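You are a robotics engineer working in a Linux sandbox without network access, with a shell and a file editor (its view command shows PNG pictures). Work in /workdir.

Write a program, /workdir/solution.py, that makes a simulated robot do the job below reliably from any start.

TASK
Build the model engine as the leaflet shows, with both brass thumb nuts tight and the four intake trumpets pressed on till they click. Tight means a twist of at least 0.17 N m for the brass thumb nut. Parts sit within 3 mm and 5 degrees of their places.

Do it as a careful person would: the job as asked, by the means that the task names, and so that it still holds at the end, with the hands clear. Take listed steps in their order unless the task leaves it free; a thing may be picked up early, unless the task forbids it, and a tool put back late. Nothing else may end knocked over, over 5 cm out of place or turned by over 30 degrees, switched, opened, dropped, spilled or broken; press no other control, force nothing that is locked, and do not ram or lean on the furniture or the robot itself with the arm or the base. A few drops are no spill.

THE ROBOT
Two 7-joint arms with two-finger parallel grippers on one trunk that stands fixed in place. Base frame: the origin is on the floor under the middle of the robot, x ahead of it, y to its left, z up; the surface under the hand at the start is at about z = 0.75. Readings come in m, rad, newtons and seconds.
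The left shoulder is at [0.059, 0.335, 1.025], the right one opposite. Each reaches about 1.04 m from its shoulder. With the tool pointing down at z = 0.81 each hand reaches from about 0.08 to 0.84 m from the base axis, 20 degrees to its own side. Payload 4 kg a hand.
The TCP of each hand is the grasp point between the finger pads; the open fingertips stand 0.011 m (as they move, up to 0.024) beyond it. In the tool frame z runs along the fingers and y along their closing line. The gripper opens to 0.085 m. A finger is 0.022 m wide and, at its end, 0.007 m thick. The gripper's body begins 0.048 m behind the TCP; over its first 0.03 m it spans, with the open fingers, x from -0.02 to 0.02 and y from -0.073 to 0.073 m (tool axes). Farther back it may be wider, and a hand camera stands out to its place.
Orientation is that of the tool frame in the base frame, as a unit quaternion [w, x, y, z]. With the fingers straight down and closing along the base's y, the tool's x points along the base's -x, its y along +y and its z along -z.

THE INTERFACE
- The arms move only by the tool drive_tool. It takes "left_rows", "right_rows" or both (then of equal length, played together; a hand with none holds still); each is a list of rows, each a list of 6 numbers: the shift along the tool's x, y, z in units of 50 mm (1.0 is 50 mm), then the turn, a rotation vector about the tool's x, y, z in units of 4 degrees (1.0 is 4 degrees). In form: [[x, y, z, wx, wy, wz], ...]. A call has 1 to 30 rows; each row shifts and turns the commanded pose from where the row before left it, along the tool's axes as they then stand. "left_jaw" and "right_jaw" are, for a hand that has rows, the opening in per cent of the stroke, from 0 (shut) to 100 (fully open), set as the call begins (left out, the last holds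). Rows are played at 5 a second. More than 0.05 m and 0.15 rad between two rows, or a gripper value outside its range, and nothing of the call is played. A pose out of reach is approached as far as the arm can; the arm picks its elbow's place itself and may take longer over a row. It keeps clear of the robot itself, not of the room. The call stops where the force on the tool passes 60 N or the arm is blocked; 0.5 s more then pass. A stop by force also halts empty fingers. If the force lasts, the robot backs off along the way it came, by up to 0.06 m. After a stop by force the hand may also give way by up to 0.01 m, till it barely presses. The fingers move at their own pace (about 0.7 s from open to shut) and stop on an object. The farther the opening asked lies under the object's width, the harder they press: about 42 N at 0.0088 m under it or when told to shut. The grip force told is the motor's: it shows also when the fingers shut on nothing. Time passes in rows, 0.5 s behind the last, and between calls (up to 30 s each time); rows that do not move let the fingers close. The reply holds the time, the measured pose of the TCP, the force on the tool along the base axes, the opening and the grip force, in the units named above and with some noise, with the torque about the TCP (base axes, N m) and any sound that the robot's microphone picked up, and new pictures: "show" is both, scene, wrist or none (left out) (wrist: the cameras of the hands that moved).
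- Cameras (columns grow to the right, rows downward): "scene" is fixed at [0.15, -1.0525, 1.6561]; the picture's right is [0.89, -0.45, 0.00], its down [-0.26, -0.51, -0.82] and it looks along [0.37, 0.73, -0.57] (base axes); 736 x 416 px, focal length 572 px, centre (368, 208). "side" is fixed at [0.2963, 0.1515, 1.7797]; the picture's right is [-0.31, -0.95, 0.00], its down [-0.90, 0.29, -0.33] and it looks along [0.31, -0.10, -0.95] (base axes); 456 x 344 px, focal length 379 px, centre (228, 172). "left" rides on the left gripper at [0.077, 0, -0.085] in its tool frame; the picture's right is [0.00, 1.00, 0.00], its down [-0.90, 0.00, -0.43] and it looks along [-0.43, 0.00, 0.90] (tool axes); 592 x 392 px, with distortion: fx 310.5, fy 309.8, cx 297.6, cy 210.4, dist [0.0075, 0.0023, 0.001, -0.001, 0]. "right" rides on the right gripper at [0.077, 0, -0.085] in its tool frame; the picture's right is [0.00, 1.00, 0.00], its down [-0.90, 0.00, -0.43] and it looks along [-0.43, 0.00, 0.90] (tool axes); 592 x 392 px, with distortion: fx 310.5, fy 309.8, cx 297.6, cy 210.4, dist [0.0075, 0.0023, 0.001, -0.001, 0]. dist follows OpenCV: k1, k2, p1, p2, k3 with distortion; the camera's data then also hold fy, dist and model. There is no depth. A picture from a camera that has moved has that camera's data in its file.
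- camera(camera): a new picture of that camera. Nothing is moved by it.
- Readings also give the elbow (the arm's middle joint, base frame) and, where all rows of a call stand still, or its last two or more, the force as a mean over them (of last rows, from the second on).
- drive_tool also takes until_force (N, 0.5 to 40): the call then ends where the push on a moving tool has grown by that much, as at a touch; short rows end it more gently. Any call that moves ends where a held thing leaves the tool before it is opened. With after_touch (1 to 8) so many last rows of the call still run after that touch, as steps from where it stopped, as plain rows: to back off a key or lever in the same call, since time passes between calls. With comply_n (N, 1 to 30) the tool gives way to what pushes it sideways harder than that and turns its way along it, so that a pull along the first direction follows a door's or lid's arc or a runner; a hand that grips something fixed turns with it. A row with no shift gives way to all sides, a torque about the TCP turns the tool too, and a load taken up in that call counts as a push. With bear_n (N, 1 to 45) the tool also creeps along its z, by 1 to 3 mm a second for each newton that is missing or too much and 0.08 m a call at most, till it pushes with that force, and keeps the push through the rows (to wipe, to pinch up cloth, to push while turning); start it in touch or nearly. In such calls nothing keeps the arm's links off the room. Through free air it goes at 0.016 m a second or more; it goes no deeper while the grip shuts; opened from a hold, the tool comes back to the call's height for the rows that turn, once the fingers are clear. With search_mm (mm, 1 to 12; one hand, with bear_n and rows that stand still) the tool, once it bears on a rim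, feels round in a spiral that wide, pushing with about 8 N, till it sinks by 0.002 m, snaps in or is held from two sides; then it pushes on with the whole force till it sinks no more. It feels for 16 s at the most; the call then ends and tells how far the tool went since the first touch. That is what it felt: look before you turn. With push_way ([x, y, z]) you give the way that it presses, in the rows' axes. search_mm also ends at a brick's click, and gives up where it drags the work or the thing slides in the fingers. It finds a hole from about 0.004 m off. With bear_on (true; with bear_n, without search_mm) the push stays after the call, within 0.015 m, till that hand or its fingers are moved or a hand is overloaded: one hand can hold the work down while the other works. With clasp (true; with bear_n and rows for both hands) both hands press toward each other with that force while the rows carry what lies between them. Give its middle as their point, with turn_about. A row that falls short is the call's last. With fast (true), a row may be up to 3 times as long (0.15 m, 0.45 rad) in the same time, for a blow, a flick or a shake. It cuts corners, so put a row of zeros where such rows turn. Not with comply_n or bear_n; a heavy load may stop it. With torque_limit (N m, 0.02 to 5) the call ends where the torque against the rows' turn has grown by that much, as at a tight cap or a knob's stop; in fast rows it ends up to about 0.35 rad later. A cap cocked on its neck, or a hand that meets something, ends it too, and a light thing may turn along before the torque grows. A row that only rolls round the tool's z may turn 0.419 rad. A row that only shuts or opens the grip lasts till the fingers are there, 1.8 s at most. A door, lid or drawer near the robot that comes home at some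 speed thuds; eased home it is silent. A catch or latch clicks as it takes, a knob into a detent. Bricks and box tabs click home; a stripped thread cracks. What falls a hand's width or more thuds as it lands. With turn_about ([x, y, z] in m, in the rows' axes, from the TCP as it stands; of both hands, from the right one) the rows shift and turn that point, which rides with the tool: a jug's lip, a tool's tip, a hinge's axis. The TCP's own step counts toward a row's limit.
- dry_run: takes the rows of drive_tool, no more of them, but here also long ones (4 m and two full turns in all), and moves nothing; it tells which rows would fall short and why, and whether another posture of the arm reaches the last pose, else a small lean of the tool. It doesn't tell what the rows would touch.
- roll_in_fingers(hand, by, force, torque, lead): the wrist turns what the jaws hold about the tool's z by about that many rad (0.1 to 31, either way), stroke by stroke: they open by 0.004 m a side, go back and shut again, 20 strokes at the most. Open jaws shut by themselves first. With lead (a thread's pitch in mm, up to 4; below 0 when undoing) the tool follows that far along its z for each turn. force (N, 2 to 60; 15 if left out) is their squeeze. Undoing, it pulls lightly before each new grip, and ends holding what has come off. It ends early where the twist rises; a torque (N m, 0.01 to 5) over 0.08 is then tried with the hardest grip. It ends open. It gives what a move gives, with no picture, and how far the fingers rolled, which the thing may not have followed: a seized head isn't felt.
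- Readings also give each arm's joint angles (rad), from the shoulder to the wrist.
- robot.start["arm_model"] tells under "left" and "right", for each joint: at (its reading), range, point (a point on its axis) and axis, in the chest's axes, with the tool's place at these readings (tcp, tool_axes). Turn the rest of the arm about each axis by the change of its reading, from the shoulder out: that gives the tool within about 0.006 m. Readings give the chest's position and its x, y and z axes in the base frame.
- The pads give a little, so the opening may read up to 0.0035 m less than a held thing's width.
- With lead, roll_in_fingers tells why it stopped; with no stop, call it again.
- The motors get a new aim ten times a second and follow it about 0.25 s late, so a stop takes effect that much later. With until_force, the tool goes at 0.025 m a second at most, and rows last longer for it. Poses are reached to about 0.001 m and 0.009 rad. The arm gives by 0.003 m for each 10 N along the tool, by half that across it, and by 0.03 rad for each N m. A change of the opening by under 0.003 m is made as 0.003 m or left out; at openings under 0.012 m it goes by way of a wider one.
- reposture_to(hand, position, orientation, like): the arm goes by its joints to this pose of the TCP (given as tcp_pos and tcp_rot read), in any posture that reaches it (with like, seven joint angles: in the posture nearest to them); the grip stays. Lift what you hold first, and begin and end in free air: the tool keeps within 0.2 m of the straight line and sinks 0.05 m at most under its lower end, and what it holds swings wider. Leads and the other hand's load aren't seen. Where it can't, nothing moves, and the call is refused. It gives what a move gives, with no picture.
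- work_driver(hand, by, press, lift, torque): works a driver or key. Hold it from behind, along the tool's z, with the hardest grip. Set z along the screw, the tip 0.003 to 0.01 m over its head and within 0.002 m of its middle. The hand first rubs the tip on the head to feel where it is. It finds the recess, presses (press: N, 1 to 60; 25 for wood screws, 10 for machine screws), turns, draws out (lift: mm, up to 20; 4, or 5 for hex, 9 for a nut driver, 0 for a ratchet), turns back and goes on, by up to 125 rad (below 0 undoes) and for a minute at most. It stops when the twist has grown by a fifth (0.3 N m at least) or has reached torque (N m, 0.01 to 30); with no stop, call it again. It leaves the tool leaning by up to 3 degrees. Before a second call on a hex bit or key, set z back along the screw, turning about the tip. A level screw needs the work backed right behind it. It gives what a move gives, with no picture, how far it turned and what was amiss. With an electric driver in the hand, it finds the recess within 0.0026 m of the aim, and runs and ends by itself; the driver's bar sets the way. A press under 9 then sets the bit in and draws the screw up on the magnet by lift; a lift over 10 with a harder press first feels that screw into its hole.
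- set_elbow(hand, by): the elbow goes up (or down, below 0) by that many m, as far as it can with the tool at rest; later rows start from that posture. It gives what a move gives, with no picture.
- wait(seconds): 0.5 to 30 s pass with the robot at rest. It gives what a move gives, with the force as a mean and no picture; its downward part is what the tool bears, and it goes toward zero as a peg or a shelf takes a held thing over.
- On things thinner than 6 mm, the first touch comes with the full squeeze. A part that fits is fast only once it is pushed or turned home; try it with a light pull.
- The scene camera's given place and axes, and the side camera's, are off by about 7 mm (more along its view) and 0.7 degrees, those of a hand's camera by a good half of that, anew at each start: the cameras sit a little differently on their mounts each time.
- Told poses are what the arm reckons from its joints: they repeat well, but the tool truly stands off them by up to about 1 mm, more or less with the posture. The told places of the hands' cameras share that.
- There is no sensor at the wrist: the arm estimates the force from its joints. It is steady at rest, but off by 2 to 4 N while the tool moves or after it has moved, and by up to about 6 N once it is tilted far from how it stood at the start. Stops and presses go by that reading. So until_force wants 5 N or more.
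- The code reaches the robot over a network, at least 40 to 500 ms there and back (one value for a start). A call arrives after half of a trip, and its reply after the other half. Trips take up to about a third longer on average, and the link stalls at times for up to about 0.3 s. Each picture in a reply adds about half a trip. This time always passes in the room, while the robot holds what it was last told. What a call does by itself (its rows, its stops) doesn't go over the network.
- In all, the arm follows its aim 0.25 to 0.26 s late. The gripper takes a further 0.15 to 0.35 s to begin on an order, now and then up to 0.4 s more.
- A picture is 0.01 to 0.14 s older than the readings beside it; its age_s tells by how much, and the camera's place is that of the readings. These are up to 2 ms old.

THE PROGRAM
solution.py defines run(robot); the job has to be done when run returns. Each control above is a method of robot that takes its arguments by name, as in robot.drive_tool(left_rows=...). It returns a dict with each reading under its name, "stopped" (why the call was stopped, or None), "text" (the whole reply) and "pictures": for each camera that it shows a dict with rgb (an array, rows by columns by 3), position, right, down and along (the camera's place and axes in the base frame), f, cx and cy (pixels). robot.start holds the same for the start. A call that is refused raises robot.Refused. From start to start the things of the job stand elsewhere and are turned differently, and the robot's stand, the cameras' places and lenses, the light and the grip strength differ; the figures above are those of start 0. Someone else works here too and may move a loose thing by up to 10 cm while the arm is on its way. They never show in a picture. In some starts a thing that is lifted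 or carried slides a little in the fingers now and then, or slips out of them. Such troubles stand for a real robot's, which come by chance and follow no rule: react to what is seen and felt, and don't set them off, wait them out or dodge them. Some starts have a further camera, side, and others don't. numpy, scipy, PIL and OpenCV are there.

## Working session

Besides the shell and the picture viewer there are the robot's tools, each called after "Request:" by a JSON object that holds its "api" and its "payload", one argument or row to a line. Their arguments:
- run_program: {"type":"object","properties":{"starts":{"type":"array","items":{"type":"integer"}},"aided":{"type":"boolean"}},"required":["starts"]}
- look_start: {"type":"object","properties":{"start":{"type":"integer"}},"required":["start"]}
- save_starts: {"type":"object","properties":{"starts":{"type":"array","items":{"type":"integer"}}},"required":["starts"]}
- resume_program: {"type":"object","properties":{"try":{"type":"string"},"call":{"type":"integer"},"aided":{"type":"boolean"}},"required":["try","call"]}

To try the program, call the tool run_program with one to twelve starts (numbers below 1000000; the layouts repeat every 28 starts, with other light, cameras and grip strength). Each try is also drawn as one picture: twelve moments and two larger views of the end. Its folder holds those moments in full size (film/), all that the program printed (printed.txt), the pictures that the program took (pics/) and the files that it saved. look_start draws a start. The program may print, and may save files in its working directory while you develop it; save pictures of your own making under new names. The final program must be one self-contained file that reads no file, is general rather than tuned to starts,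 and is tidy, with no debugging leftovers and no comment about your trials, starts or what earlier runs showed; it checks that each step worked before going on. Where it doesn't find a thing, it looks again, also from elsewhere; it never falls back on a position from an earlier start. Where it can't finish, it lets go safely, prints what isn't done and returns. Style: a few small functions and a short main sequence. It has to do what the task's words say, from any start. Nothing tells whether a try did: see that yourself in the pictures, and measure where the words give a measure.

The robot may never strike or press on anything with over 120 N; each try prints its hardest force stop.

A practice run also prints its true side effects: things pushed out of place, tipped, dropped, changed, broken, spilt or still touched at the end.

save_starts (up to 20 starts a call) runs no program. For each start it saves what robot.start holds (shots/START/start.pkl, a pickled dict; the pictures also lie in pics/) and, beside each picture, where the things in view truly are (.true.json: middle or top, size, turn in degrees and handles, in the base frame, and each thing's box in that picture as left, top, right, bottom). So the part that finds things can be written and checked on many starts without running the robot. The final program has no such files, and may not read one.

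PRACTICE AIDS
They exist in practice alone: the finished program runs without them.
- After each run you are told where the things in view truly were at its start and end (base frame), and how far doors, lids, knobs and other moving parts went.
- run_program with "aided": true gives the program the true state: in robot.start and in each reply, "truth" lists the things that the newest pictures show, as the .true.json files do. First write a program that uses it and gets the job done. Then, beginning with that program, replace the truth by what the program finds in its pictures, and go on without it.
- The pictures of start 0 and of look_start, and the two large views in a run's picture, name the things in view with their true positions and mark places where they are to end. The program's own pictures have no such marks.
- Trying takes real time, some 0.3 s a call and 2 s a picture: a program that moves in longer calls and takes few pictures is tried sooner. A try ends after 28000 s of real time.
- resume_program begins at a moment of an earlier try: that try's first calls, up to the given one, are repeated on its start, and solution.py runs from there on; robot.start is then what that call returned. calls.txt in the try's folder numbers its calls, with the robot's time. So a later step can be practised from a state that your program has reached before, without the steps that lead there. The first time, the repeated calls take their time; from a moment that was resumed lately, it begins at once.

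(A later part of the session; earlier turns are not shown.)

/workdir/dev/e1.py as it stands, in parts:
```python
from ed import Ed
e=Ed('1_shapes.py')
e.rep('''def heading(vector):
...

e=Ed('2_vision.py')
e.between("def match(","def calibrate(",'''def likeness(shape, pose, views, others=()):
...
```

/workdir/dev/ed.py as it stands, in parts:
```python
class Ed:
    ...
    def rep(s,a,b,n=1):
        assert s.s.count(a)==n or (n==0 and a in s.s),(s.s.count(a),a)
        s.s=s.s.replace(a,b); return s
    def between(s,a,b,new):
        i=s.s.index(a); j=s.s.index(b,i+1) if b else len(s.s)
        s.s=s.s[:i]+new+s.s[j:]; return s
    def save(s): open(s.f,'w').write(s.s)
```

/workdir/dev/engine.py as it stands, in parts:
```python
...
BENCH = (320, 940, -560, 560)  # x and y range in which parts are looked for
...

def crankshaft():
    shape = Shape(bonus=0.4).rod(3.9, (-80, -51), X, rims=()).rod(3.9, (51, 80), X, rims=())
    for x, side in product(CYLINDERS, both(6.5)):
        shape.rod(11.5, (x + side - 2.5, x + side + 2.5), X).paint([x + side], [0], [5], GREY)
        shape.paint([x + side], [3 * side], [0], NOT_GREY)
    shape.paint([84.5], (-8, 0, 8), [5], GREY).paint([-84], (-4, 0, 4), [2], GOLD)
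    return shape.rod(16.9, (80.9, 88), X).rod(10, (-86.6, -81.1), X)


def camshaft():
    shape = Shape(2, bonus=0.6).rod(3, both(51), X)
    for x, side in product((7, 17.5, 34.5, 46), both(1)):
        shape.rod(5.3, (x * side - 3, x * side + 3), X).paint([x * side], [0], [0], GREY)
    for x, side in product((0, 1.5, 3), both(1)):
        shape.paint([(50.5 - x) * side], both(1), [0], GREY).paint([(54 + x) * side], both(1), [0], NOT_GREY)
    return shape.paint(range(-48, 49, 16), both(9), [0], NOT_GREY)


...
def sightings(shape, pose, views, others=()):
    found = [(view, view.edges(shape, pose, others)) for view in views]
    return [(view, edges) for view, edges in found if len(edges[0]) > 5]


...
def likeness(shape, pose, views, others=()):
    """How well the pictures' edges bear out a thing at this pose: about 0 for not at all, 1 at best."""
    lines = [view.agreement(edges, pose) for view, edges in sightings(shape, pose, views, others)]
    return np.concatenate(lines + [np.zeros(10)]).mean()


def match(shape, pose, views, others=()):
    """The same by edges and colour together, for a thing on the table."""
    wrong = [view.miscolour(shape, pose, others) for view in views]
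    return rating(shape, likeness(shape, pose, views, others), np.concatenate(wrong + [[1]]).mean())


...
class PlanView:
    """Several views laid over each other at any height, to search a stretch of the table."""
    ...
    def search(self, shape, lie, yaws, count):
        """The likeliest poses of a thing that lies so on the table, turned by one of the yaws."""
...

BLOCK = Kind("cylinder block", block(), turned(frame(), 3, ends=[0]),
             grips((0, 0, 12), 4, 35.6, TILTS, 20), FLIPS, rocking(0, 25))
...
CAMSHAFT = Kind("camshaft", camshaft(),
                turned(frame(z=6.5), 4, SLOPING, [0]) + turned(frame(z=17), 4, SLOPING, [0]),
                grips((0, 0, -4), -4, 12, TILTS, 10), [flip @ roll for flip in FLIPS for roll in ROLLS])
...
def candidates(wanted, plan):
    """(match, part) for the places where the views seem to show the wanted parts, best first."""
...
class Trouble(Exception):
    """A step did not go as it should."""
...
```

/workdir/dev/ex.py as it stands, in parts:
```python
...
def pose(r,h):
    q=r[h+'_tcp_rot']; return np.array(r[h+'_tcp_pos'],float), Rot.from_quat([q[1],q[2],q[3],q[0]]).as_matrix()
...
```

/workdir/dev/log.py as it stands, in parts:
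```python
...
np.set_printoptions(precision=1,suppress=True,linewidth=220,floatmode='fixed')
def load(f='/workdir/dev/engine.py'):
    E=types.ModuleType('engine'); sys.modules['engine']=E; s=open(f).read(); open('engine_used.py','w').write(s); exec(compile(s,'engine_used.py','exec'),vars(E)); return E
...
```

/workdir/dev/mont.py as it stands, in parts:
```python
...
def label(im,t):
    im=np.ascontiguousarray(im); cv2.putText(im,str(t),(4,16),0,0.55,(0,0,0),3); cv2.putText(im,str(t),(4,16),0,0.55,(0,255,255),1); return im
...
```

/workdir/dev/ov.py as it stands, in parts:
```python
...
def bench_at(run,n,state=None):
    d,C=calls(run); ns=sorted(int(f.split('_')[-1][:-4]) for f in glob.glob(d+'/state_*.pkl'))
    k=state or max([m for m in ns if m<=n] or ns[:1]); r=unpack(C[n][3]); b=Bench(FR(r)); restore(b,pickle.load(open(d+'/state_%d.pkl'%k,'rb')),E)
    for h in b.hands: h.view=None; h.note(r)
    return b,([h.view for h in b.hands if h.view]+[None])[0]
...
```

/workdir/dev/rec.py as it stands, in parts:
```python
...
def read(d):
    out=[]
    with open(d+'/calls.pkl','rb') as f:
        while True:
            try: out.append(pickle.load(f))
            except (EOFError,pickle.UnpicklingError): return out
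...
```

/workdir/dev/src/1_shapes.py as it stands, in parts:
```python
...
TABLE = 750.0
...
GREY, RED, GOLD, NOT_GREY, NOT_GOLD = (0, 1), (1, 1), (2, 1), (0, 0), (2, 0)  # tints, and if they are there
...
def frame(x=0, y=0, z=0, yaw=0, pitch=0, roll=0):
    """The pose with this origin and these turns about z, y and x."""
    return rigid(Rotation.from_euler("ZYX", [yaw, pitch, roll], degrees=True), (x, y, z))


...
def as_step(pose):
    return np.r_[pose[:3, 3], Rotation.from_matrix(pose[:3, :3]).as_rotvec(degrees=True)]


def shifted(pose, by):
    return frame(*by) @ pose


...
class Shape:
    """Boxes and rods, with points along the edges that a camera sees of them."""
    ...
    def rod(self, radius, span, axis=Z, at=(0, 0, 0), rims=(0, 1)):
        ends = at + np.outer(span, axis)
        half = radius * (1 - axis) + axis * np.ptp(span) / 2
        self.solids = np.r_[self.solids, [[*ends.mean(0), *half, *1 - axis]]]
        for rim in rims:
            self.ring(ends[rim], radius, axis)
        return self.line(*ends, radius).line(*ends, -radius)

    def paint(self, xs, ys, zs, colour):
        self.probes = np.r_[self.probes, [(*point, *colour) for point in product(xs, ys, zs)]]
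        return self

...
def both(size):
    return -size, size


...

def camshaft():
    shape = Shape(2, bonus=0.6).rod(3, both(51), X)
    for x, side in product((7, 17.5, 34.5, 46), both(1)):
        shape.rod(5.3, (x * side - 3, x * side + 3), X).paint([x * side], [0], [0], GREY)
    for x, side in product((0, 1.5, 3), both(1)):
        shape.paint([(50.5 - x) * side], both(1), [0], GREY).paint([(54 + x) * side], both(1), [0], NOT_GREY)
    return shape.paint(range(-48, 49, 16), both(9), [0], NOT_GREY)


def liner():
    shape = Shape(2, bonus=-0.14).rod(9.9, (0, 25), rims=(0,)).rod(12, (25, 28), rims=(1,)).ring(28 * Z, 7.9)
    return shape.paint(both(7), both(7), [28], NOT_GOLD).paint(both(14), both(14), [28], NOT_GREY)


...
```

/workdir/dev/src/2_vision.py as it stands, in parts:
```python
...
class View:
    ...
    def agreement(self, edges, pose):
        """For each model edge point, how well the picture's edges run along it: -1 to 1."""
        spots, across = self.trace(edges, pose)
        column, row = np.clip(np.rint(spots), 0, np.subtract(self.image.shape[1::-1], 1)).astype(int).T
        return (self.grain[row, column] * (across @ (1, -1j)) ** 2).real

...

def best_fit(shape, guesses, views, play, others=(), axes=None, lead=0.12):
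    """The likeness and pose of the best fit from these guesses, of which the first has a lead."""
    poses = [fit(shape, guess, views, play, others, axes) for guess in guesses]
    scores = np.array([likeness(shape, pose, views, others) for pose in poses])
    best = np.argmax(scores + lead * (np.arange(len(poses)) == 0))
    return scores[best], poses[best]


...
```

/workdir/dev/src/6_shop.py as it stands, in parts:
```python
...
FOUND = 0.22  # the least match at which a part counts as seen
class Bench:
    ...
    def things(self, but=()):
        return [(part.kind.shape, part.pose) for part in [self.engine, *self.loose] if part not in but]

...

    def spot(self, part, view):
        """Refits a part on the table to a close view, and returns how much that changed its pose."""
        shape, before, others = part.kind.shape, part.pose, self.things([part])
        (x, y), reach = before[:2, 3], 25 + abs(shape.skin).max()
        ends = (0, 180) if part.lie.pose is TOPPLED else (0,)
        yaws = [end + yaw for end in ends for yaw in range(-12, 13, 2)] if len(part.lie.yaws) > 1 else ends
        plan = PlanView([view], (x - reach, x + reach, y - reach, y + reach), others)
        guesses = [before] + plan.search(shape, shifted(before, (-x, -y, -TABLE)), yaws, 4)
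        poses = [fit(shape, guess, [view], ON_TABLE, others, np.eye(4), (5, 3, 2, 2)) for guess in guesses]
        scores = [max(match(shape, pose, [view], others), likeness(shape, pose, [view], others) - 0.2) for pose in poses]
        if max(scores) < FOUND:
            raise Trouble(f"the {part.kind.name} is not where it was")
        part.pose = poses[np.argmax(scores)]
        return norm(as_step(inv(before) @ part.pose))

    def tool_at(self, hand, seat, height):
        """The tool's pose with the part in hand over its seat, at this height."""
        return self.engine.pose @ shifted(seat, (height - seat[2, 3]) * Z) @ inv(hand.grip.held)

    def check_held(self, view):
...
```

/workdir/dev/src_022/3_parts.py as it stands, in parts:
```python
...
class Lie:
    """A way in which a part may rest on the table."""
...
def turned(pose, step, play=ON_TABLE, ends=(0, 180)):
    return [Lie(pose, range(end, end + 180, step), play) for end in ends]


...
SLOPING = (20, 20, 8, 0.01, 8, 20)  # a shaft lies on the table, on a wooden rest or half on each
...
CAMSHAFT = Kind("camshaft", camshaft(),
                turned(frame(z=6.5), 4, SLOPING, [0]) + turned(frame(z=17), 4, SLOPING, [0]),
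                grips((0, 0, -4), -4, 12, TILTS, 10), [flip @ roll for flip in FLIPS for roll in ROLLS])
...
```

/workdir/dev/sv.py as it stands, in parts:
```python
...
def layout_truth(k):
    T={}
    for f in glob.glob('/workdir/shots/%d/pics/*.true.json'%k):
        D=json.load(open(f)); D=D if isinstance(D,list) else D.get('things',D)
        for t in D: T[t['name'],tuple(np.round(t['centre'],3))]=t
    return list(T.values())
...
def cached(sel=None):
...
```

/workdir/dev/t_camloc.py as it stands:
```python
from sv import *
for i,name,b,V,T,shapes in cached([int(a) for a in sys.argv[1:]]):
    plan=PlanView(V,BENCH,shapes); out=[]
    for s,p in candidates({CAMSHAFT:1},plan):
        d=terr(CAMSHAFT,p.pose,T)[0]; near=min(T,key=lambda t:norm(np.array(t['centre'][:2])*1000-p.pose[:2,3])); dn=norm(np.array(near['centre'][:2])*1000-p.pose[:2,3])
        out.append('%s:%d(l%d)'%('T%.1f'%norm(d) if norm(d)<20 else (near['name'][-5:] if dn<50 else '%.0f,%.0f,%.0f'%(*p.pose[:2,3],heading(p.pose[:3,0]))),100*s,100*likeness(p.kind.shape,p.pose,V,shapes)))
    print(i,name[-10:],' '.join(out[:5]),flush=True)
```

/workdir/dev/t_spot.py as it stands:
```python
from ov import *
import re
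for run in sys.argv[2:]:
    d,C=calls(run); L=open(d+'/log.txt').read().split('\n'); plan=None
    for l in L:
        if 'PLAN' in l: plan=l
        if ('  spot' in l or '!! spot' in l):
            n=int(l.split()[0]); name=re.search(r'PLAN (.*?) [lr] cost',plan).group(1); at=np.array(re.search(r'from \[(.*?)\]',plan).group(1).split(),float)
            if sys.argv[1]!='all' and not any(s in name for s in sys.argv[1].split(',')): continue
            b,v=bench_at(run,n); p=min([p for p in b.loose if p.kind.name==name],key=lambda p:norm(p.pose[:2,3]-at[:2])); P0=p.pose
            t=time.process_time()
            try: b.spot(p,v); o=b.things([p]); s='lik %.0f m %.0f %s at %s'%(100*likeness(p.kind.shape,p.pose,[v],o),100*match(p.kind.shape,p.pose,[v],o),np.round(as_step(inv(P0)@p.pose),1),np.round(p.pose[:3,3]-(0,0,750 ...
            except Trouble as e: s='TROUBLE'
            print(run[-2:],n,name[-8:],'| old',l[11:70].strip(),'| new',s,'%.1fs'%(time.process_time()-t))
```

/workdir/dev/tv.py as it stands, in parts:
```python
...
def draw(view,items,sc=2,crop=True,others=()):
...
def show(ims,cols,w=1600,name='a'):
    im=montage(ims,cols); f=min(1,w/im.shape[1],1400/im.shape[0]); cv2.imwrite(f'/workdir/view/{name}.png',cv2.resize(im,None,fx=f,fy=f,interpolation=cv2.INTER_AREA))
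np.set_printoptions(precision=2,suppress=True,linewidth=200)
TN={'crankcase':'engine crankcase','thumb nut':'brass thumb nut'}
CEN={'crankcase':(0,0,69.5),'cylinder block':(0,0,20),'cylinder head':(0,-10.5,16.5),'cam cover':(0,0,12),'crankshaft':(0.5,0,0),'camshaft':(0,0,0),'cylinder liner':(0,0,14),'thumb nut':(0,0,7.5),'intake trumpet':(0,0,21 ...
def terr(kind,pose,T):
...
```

```bash
cd /workdir/dev; cat > build.py <<'E'
import glob,os
_s=''.join(open(f).read() for f in sorted(glob.glob('/workdir/dev/src/*.py')))
if not os.path.exists('/workdir/dev/engine.py') or open('/workdir/dev/engine.py').read()!=_s:
    open('/tmp/engine%d.py'%os.getpid(),'w').write(_s); import shutil; shutil.copy('/tmp/engine%d.py'%os.getpid(),'/workdir/dev/engine.tmp%d'%os.getpid()); os.replace('/workdir/dev/engine.tmp%d'%os.getpid(),'/workdir/dev/engine.py')
E
(python t_camloc.py 12 13 14 15 16 17 > /tmp/o1 2>&1 &  python t_camloc.py 18 19 20 21 22 > /tmp/o2 2>&1; wait; cat /tmp/o1 /tmp/o2)
cat > t_cam4.py <<'E'
from sv import *
ims=[]
for i,name,b,V,T,shapes in cached([8,2,0]):
    plan=PlanView(V,BENCH,shapes); R=candidates({CAMSHAFT:1},plan)
    for s,p in R[:3]:
        S=sorted(sightings(p.kind.shape,p.pose,V,shapes),key=lambda s:-len(s[1][0]))[:2]
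        print(i,s,p.pose[:3,3],terr(CAMSHAFT,p.pose,T)[:2])
        for v,_ in S: ims.append(label(draw(v,[(p.kind.shape,p.pose)],2),'%d:%d'%(i,100*s)))
show(ims,6,1500)
E
python t_cam4.py
```

```text
12 007_start8 T1.5:69(l14) T6.6:48(l12) 655,377,-0:45(l10) 574,447,95:39(l-3) 572,446,94:28(l2)
13 5_start1@9 T1.0:65(l8) 646,471,1:46(l11) 653,476,0:43(l11) T8.8:34(l-1) 720,512,54:26(l5)
14 _start1@35 T0.4:69(l10) 646,471,1:43(l10) 654,475,-0:43(l11) T9.7:34(l-2) 595,515,119:28(l1)
15 5_start2@8 T1.3:77(l25) 575,449,96:42(l-3) 619,-350,170:41(l4) 571,446,94:30(l3) 512,-513,91:25(l10)
16 5_start3@8 T0.8:75(l19) T8.9:49(l11) 573,497,94:43(l7) 650,425,0:40(l11) 576,501,95:39(l3)
17 5_start4@8 T0.9:57(l12) 653,377,-0:43(l11) 573,448,96:39(l0) 570,447,95:34(l1) 510,-510,90:17(l7)
18 _start4@75 T0.9:58(l15) 573,447,97:45(l-2) 653,377,-0:43(l11) 570,447,95:33(l0) 510,-512,90:25(l11)
19 _start30@8 T0.9:82(l21) 573,448,95:46(l0) 653,377,0:30(l12) 570,446,94:25(l4) 512,-512,90:23(l10)
20 _start31@8 T0.3:62(l17) 574,497,95:51(l4) T6.9:47(l11) 650,424,1:41(l10) 654,425,1:40(l10)
21 _start37@9 T2.9:76(l15) T8.4:56(l10) 576,498,96:50(l6) 656,426,0:43(l10) 573,496,94:41(l8)
22 _start39@9 T1.6:74(l14) T7.5:58(l8) 649,472,1:45(l11) 655,476,1:44(l12) 511,-509,90:34(l8)
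8 0.47693545757265254 [ 698.27 -177.96  766.26] (array([ 3.27, -1.96, -2.74]), np.float64(-0.24080779532857832))
8 0.4586526887004544 [573.62 347.84 753.82] (array([-121.38,  523.84,  -15.18]), np.float64(8.443331283879047))
8 0.4088510894983705 [ 793.81 -504.85  761.75] (array([  98.81, -328.85,   -7.25]), np.float64(3.735995783661224))
2 0.5345790138728683 [ 670.73 -106.96  757.97] (array([ 1.73, -1.96,  0.97]), np.float64(-2.145342128520838))
2 0.4400403961361231 [573.99 347.19 752.68] (array([-95.01, 452.19,  -4.32]), np.float64(6.576397651697391))
2 0.4002677066865007 [ 666.5  -106.79  765.34] (array([-2.5 , -1.79,  8.34]), np.float64(-1.0925119160445433))
0 0.5992453317690376 [ 755.21 -394.6   756.88] (array([ 0.21,  0.4 , -0.12]), np.float64(-0.07331725304311476))
0 0.5571201969671568 [ 750.46 -394.68  765.44] (array([-4.54,  0.32,  8.44]), np.float64(-0.057384519651350274))
0 0.48506723197570106 [564.21 500.88 767.41] (array([-190.79,  895.88,   10.41]), np.float64(-15.739078684703003))
```

View /workdir/view/a.png

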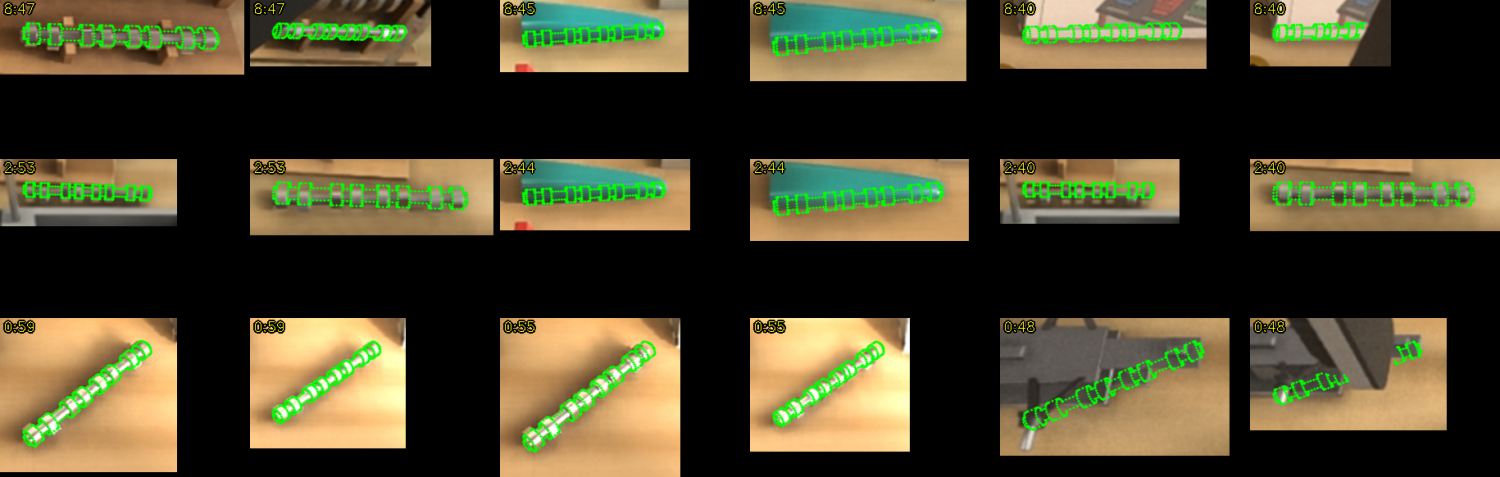

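```bash
cd /workdir/dev; python - <<'E'
from sv import *
for k in range(28):
    T=layout_truth(k); g=lambda n:[t for t in T if t['name']==n][:1]
    e=g('engine crankcase')[0]
    far=max((norm(np.subtract(t['centre'][:2],e['centre'][:2])),t['name'][-6:]) for t in T if any(s in t['name'] for s in ('crank','cylinder','cam','thumb','trumpet')))
    print(k,[(n[:3],round(1000*t['centre'][2]-750),round(t.get('tilt',-1)),round(1000*norm(np.subtract(t['centre'][:2],e['centre'][:2])))) for n in ('camshaft','crankshaft') for t in g(n)],round(far[0]*1000),far[1])
E
```

```text
0 [('cam', 7, 0, 329), ('cra', 25, 0, 136)] 406  liner
1 [('cam', 7, 0, 136), ('cra', 25, 0, 151)] 360 rumpet
2 [('cam', 19, 0, 213), ('cra', 25, 0, 250)] 437  liner
3 [('cam', 7, 0, 87), ('cra', 23, 4, 183)] 326 mb nut
4 [('cam', 7, 0, 176), ('cra', 25, 0, 152)] 397  liner
5 [('cam', 7, 0, 130), ('cra', 25, 0, 141)] 360  liner
6 [('cam', 7, 0, 213), ('cra', 25, 0, 132)] 354 rumpet
7 [('cam', 7, 0, 140), ('cra', 25, 0, 145)] 380  liner
8 [('cam', 9, 12, 372), ('cra', 25, 0, 341)] 521 rumpet
9 [('cam', 7, 0, 92), ('cra', 25, 0, 142)] 411 rumpet
10 [('cam', 7, 0, 310), ('cra', 25, 0, 123)] 337 rumpet
11 [('cam', 7, 0, 79), ('cra', 25, 0, 158)] 364  liner
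12 [('cam', 7, 0, 132), ('cra', 25, 0, 149)] 373  liner
13 [('cam', 7, 0, 74), ('cra', 25, 0, 154)] 395  cover
14 [('cam', 7, 0, 254), ('cra', 25, 0, 141)] 361 mb nut
15 [('cam', 7, 0, 240), ('cra', 25, 0, 214)] 429  liner
16 [('cam', 7, 0, 179), ('cra', 25, 0, 125)] 371 mb nut
17 [('cam', 13, 4, 87), ('cra', 25, 0, 132)] 346 rumpet
18 [('cam', 7, 0, 129), ('cra', 25, 0, 140)] 335 rumpet
19 [('cam', 19, 0, 114), ('cra', 25, 0, 150)] 305 rumpet
20 [('cam', 6, 135, 135), ('cra', 25, 0, 209)] 439  cover
21 [('cam', 7, 0, 123), ('cra', 25, 0, 128)] 357 mb nut
22 [('cam', 7, 0, 172), ('cra', 27, 4, 130)] 388 mb nut
23 [('cam', 19, 0, 239), ('cra', 14, 45, 336)] 536 rumpet
24 [('cam', 7, 0, 261), ('cra', 25, 0, 168)] 390  liner
25 [('cam', 19, 0, 145), ('cra', 25, 0, 173)] 397 mb nut
26 [('cam', 19, 0, 166), ('cra', 25, 0, 202)] 418  liner
27 [('cam', 6, 45, 107), ('cra', 25, 0, 159)] 404 rumpet
```

```bash
cd /workdir/dev; python - <<'E'
from ed import Ed
e=Ed('1_shapes.py')
e.between('def camshaft():','''

def liner''','''def camshaft():
    shape = Shape(2, bonus=0.6).rod(3, both(51), X)
    for x, side in product((7, 17.5, 34.5, 46), both(1)):
        shape.rod(5.3, (x * side - 3, x * side + 3), X).paint([x * side], both(1), [1], GREY)
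    shape.paint((-50, -48, 48, 50), both(1), [0], GREY).paint((-57, -55, 55, 57), both(1), [0], NOT_GREY)
    return shape.paint(range(-48, 49, 8), both(8.5), [0], NOT_GREY)
''').save()
e=Ed('3_parts.py')
e.rep('''turned(frame(z=6.5), 4, SLOPING, [0]) + turned(frame(z=17), 4, SLOPING, [0]),''','''[Lie(frame(z=z), range(0, 180, 4), SLOPING) for z in (6.5, 13, 19)],''').save()
e=Ed('6_shop.py')
e.between('    def spot(self','    def tool_at(','''    def spot(self, part, view):
        """Finds a part on the table anew in a close view, and returns how much that changed its pose."""
        shape, before, others = part.kind.shape, part.pose, self.things([part])
        (x, y), reach = before[:2, 3], 25 + abs(shape.skin).max()
        plan = PlanView([view], (x - reach, x + reach, y - reach, y + reach), others)
        as_before = shifted(before, (-x, -y, -TABLE)), range(-12, 13, 2) if len(part.lie.yaws) > 1 else [0]
        guesses = [(0.1, part.lie, pose) for pose in [before] + plan.search(shape, *as_before, 3)]
        guesses += [(0, lie, pose) for lie in part.kind.lies for pose in plan.search(shape, lie.pose, lie.yaws, 2)]
        found = []
        for lead, lie, guess in guesses:
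            pose = fit(shape, guess, [view], ON_TABLE, others, np.eye(4), (5, 3, 2, 2))
            score = max(match(shape, pose, [view], others), likeness(shape, pose, [view], others) - 0.2)
            found += [(score + lead, lie, pose)] * bool(score > FOUND + shape.bonus / 2)
        if not found:
            raise Trouble(f"the {part.kind.name} is not where it was")
        _, part.lie, part.pose = max(found, key=lambda entry: entry[0])
        return norm(as_step(inv(before) @ part.pose))

''').save()
E
python build.py
(python t_camloc.py 0 1 2 3 4 5 6 7 8 9 10 11 > /tmp/o1 2>&1 &  python t_camloc.py 12 13 14 15 16 17 18 19 20 21 22 > /tmp/o2 2>&1; wait; cat /tmp/o1 /tmp/o2)
```

```text
0 006_start0 T5.1:77(l16) T0.5:64(l15) T14.6:51(l14) T11.5:50(l9) 615,-453,-0:39(l7)
1 007_start1 T1.0:62(l7) T4.1:55(l2) 651,476,1:39(l10) T15.7:33(l-4) T16.4:32(l0)
2 07_start13 T1.9:69(l15) T8.4:51(l7) T9.1:45(l6) T16.0:39(l3) T11.3:38(l4)
3 07_start15 T0.4:73(l19) T6.6:56(l11) T11.0:41(l7) 654,376,0:40(l11) 575,449,97:35(l-5)
4 07_start17 T0.3:76(l11) T7.1:69(l11) T8.7:47(l5) T14.1:46(l2) T15.0:45(l2)
5 007_start2 T1.3:86(l25) T11.7:45(l11) T5.8:45(l8) T16.5:43(l9) 574,447,97:34(l-3)
6 07_start20 T1.6:81(l20) T8.4:52(l14) 791,-505,88:40(l5) T12.5:39(l8) 574,348,97:38(l0)
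7 07_start23 T1.0:80(l23) 576,497,96:44(l4) T10.9:44(l9) T11.1:43(l5) 655,426,-0:38(l10)
8 07_start25 T0.5:74(l18) T5.2:50(l9) T11.3:45(l5) shaft:44(l8) T10.8:40(l7)
9 07_start26 T1.7:85(l23) T5.3:55(l10) 619,-454,-0:40(l5) 794,-506,90:38(l5) 797,-506,87:35(l2)
10 07_start27 T1.5:67(l9) T8.2:51(l6) T12.6:38(l1) T12.3:36(l2) 548,-468,-1:35(l8)
11 007_start3 T0.6:80(l18) T4.0:69(l9) T9.4:48(l8) 575,499,98:43(l0) T11.5:42(l2)
12 007_start8 T1.5:73(l14) T4.0:67(l13) T11.4:47(l6) T8.8:46(l10) 655,377,-0:41(l12)
13 5_start1@9 T1.9:69(l9) T1.0:68(l8) T12.3:42(l-1) 653,476,0:40(l11) 644,470,1:37(l11)
14 _start1@35 T0.4:71(l10) T2.1:66(l6) 654,475,-0:40(l11) T17.1:37(l-1) 645,471,1:33(l10)
15 5_start2@8 T1.3:84(l25) T11.6:47(l10) T16.5:42(l8) T5.8:41(l6) 558,-468,-0:37(l5)
16 5_start3@8 T0.8:80(l19) T6.0:62(l8) T10.0:46(l9) T11.8:43(l7) T14.6:41(l2)
17 5_start4@8 T1.0:62(l12) T11.8:43(l8) 574,447,96:37(l0) 510,-514,89:34(l11) 557,-469,0:33(l6)
18 _start4@75 T0.9:63(l15) T11.9:44(l10) 573,447,97:37(l-2) 834,514,0:33(l14) 556,-469,0:32(l6)
19 _start30@8 T0.9:85(l21) T4.1:53(l11) shaft:44(l9) T17.3:43(l6) 573,448,95:38(l0)
20 _start31@8 T0.3:67(l17) T3.0:60(l14) 574,497,95:43(l4) T12.2:36(l3) 654,425,1:36(l10)
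21 _start37@9 T2.4:81(l14) T5.9:71(l10) 576,498,96:46(l6) T13.4:43(l1) shaft:41(l2)
22 _start39@9 T1.6:79(l14) T6.5:64(l6) T10.4:57(l5) T11.5:46(l4) T12.7:44(l3)
```

```bash
cd /workdir/dev; (python t_spot.py all 022_start30 022_start31 > /tmp/o1 & python t_spot.py all 022_start37 022_start39 >/tmp/o2; wait; cat /tmp/o1 /tmp/o2) | sed 's/| old.*| new//' | sed 's/ at .*\] / /; s/  */ /g' | paste - - | cut -c1-200
```

```text
30 11 ankshaft lik 58 m 101 [-0.1 -1.4 0.1 0. 0. 0.3] 1.6s	30 28 er block lik 83 m 89 [ 0.9 0.1 -0.1 -0. -0. 0. ] 0.6s
30 49 er liner lik 56 m 39 [-0.4 1.2 0. 0. 0. 0. ] 0.3s	30 61 er liner lik 59 m 42 [-0.4 0.6 -0. 0. -0. 0. ] 0.3s
30 77 er liner lik 53 m 36 [-0.6 0.4 -0. 0. 0. 0. ] 0.3s	30 93 er liner lik 65 m 47 [-0.9 0.1 -0. 0. 0. -0. ] 0.3s
30 112 der head lik 62 m 67 [ 1.8 -0.6 -0.3 0. 0. 0.3] 0.9s	30 127 camshaft lik 38 m 113 [ 0.8 3.1 0. 0. -0. -0.2] 0.9s
30 145 am cover lik 79 m 87 [ 1.8 1.3 -0.1 0. -0. 0.1] 0.5s	30 160 humb nut lik 77 m 72 [-0.7 -1.7 -0. 0. -0. 0.1] 0.3s
30 184 humb nut lik 78 m 74 [-0.8 0.9 0. -0. 0. -0.1] 0.3s	30 205 trumpet lik 78 m 49 [-0.1 -0.7 -0.1 -0.1 -0. 0. ] 0.5s
30 216 trumpet lik 75 m 33 [-0.8 1.2 0. 0. 0. -2.2] 0.4s	30 235 trumpet lik 79 m 84 [-0.1 0.5 -2.4 0.3 0. -0. ] 0.4s
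30 247 trumpet lik 68 m 63 [ 0.1 0.8 2.3 0.4 0. -0. ] 0.4s	30 258 trumpet lik 73 m 44 [0.3 0.7 0. 0. 0. 0.5] 0.4s
30 279 trumpet lik 37 m 34 [-0. 0.5 -1.3 2.9 0. -0.1] 0.4s	30 291 trumpet lik 74 m 59 [-0.1 -0. -0.1 0. 0. -0. ] 0.4s
30 293 trumpet lik 67 m 72 [-0.2 0.9 -0.1 -0.1 -0. 0. ] 0.4s	30 305 trumpet lik 69 m 35 [ 0.4 -0.7 0. 0. 0. 0.1] 0.4s
30 328 trumpet lik 62 m 66 [ 0.1 1.3 1.6 0.3 0. -0. ] 0.4s	30 340 trumpet lik 76 m 20 [-0.1 -0.1 -1.2 -0. -0. 0. ] 0.4s
30 352 trumpet lik 75 m 46 [-0.1 -0.2 -0.5 -0.4 0. 0. ] 0.5s	30 364 trumpet lik 72 m 37 [ 0.1 0.7 0. -0. 0. -0.2] 0.4s
31 11 camshaft lik 25 m 93 [-0.1 0.8 -0. 0. 0. 0.2] 0.9s	31 23 ankshaft lik 60 m 58 [ 1.4 -0.3 0.2 -0. 0. 0.1] 1.5s
31 48 er block lik 73 m 78 [-0.7 0.2 -0. 0. 0. -0. ] 0.5s	31 66 er liner lik 64 m 47 [-0.5 0.1 -0. -0. 0. 0.3] 0.3s
31 84 er liner lik 52 m 36 [-0.5 0.1 -0. -0. 0. -0. ] 0.4s	31 102 er liner lik 56 m 39 [-0.4 -1. -0. -0. 0. 0.1] 0.3s
31 121 er liner lik 61 m 44 [ 0.4 -1.1 -0. -0. 0. 0. ] 0.3s	31 138 der head lik 56 m 55 [-45.8 -37.9 -0.1 -0. -0. -12.1] 1.0s
31 150 der head lik 55 m 59 [ 0.4 -0.9 -0.2 0. -0. -0.1] 0.9s	31 166 camshaft lik 24 m 93 [-0.1 0.2 0. 0. 0. 0.2] 0.9s
31 185 am cover lik 64 m 71 [-1. 0.8 0. 0. -0. 0.1] 0.5s	31 207 humb nut lik 80 m 77 [-0.4 0. -0. -0. 0. 0.2] 0.3s
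31 232 humb nut lik 69 m 0 [-0.3 -1. 0. -0. 0. -0. ] 0.3s	31 244 humb nut lik 71 m 5 [-0. 0.1 -0. -0. 0. -0. ] 0.4s
31 264 humb nut lik 70 m 1 [-0.9 0.1 0. -0. 0. 0. ] 0.3s	31 284 humb nut lik 69 m 0 [-0.5 -0.1 0. -0. 0. 0. ] 0.3s
31 312 humb nut lik 71 m 0 [-0.2 -0.4 0. -0. 0. 0. ] 0.3s	31 340 humb nut lik 72 m 0 [-0.4 -0.1 0. -0. 0. 0. ] 0.3s
37 12 camshaft lik 24 m 93 [ 1.2 2.1 -0.6 -0. -0.1 1. ] 0.8s	37 28 ankshaft lik 55 m 102 [-4.4 -4.2 0.1 -0. 0. 3.8] 1.6s
37 54 er block lik 83 m 88 [ 0.6 1.7 0. 0. -0. -0. ] 0.6s	37 72 er liner lik 53 m 36 [-1.5 0.5 -0. -0. 0. -0. ] 0.3s
37 86 er liner lik 60 m 43 [-1.7 0.2 0. 0. -0. 0.1] 0.3s	37 103 er liner lik 53 m 36 [-1.2 0.8 0. 0. 0. 0. ] 0.4s
37 117 er liner lik 49 m 33 [-1.6 0.4 -0. -0. 0. 0.1] 0.3s	37 131 der head lik 59 m 63 [-0.4 -0.1 0.3 -0. -0. -0.1] 0.9s
37 148 camshaft lik 30 m 96 [-4.5 -5.1 -0. 0. 0. -2.1] 0.9s	37 199 am cover lik 77 m 85 [ 1. 2. -0.1 0. 0. 0. ] 0.5s
37 220 humb nut lik 63 m 61 [-1.1 -0. -0. -0. -0. 0.2] 0.3s	37 233 humb nut lik 78 m 75 [-0.3 -0.4 0. -0. 0. 0.1] 0.3s
37 279 humb nut lik 75 m 72 [-1.2 0.6 0. -0. 0. -0.3] 0.3s	37 291 humb nut lik 80 m 77 [ 0.2 -0.6 -0. 0. 0. 0. ] 0.3s
37 367 humb nut lik 76 m 73 [ 1.2 -0. 0. 0. -0. 0.1] 0.3s	37 452 humb nut lik 75 m 72 [ 0.9 -0.4 0. 0. -0. -0.2] 0.3s
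37 539 humb nut lik 75 m 72 [ 0.4 -0.6 0. 0. -0. -0.3] 0.3s	39 12 camshaft lik 17 m 85 [ 0.4 0.9 -0. 0. 0. 0.2] 0.8s
39 24 ankshaft lik 52 m 96 [-0.1 -0.6 0.1 -0. 0. -0.1] 1.5s	39 41 er block lik 75 m 80 [-0.4 -0.2 -0. 0. -0. 0.1] 0.6s
39 60 er liner lik 59 m 42 [-0.4 0.1 -0. -0. -0. -0. ] 0.2s	39 74 er liner lik 60 m 43 [-0.4 -0.2 -0. -0. -0. -0. ] 0.3s
39 91 er liner lik 57 m 40 [-0.2 0.1 -0. -0. 0. 0.1] 0.3s	39 108 er liner lik 69 m 52 [-0.7 -0.5 -0. -0. 0. -0. ] 0.3s
39 126 der head lik 67 m 72 [-0.1 0.5 -0.2 0. 0. 0. ] 0.8s	39 147 camshaft lik 25 m 96 [-7.2 -5. -0. 0. 0. -0.6] 0.9s
39 159 camshaft lik 21 m 92 [-0.2 0.4 0. 0. -0. -0.2] 0.8s	39 177 am cover lik 67 m 75 [-0. 1.1 -0.1 0. 0. -0.1] 0.5s
39 190 humb nut lik 78 m 75 [-0.5 0.1 -0. -0. 0. -0. ] 0.3s	39 219 humb nut lik 78 m 75 [-0.4 0.1 0. -0. -0. -0. ] 0.3s
39 245 trumpet lik 71 m 44 [-0. 0.1 0.3 -0.2 -0. 0. ] 0.5s	39 256 trumpet lik 66 m 35 [-4.7 0.5 -0. 0. -0. 0. ] 0.4s
39 280 trumpet lik 75 m 21 [ 0. 0.3 0.3 0.3 0. -0. ] 0.4s	39 292 trumpet lik 67 m 37 [-0.2 0.2 -0. 0. -0. -0. ] 0.5s
39 419 trumpet lik 68 m 25 [ 0.5 1.5 -0. 0. 0. 0.1] 0.5s	39 444 trumpet lik 79 m 77 [-0.1 -1. -0.7 -0.1 -0. 0. ] 0.4s
39 457 trumpet lik 63 m 40 [-1.1 -0.4 0. 0. 0. 0. ] 0.4s	39 479 trumpet lik 63 m 67 [-0.1 -0.4 -1.4 -0.7 0. 0. ] 0.4s
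39 491 trumpet lik 55 m 51 [-1.9 -3.2 -0.8 -0. 0. 0. ] 0.4s	39 503 trumpet lik 54 m 51 [ 0. 0.5 -0.4 -0.2 0. 0. ] 0.4s
39 515 trumpet lik 66 m 39 [ 2.2 -0.6 -0. -0. 0. 0. ] 0.4s	39 645 trumpet lik 62 m 67 [ -10.9 17.2 9.2 -122. 5.1 127.5] 0.4s
39 665 trumpet lik 57 m 61 [ 0. 0.1 -0.3 -0.1 0. 0. ] 0.4s	39 676 trumpet lik 67 m 41 [-0.2 -0.2 -0. 0. 0. -0. ] 0.4s
```

```bash
cd /workdir/dev; cat > t_x.py <<'E'
from ov import *
ims=[]
for run,n,at in (('022_start30',279,(741.5,-316.4)),('022_start30',235,(674,-271))):
    b,v=bench_at(run,n); p=min([p for p in b.loose if p.kind is TRUMPET],key=lambda p:norm(p.pose[:2,3]-at)); b.spot(p,v)
    F=p.pose@inv(TOPPLED)@frame(yaw=180)@TOPPLED; F=fit(p.kind.shape,F,[v],ON_TABLE,(),np.eye(4))
    print(likeness(p.kind.shape,p.pose,[v]),likeness(p.kind.shape,F,[v]))
    ims+=[draw(v,[(p.kind.shape,p.pose)],5),draw(v,[(p.kind.shape,F)],5)]
show(ims,4)
E
python t_x.py; grep "^ 28[0-9]" ../runs/022_start30/log.txt | cut -c1-150
```

```text
0.3704464942305255 0.43760631605027456
0.7908592475052176 0.5111430001203023
 283  914   took w 42.2
 284  919   held 32/9/10 [-0.3 0.4 -0.7 0.1 -0.0 0.0] w 42.2
 286  922   lower left 2.2 [-157.4 -135.3 8.7] F [0.2 -1.9 4.1] 
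```

View /workdir/view/a.png

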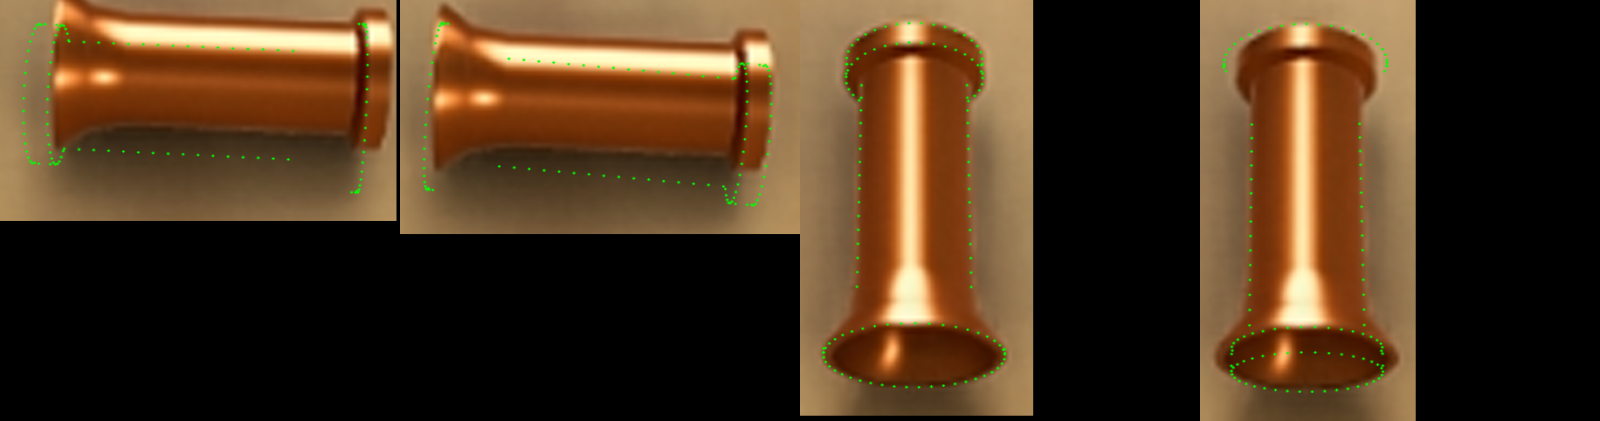

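```bash
cd /workdir/dev; python - <<'E'
from ed import Ed
e=Ed('2_vision.py')
e.rep('''def best_fit(''','''def snapped(shape, pose, view, others):
    """The pose, shifted by up to 4 mm along the table to where its edges agree best with the view."""
    edges = view.edges(shape, pose, others)
    poses = [shifted(pose, (x, y, 0)) for x, y in product(range(-4, 5), repeat=2)]
    return max(poses, key=lambda pose: view.agreement(edges, pose).sum())


def best_fit(''').save()
e=Ed('6_shop.py')
e.rep('''        found = []
        for lead, lie, guess in guesses:''','''        guesses += [(lead, lie, snapped(shape, pose, view, others)) for lead, lie, pose in guesses]
        found = []
        for lead, lie, guess in guesses:''').save()
E
python build.py; cat /tmp/o1 /tmp/o2 > /tmp/old; (python t_spot.py all 022_start30 022_start31 > /tmp/o1 & python t_spot.py all 022_start37 022_start39 >/tmp/o2; wait); cat /tmp/o1 /tmp/o2 > /tmp/new; python - <<'E'
import re,numpy as np
for a,b in zip(open('/tmp/old'),open('/tmp/new')):
    f=lambda l:np.array(re.search(r'new lik (-?\d+) m (\d+) \[(.*?)\]',l).group(3).split(),float)
    if np.abs(f(a)-f(b)).max()>0.5: print(a[:16],a.split('| new')[1].strip(),'->',b.split('| new')[1].strip())
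print(max(float(l.split()[-1][:-1]) for l in open('/tmp/new')))
E
```

```text
30 258  trumpet  lik 73 m 44 [0.3 0.7 0.  0.  0.  0.5] at [439.6 200.6   0. ] 0.4s -> lik 74 m 43 [ 0.4  0.7  0.   0.   0.  -0.9] at [439.6 200.7   0. ] 0.7s
37 12 camshaft | lik 24 m 93 [ 1.2  2.1 -0.6 -0.  -0.1  1. ] at [670.3 124.    6.6] 0.8s -> lik 25 m 93 [ 0.8  2.1  0.1 -0.  -0.   1. ] at [670.3 123.6   7.2] 1.4s
37 279 humb nut  lik 75 m 72 [-1.2  0.6  0.  -0.   0.  -0.3] at [693.8 -75.7  -0.3] 0.3s -> lik 75 m 72 [-1.2  0.6  0.  -0.  -0.   0.7] at [693.8 -75.7  -0.3] 0.4s
2.6
```

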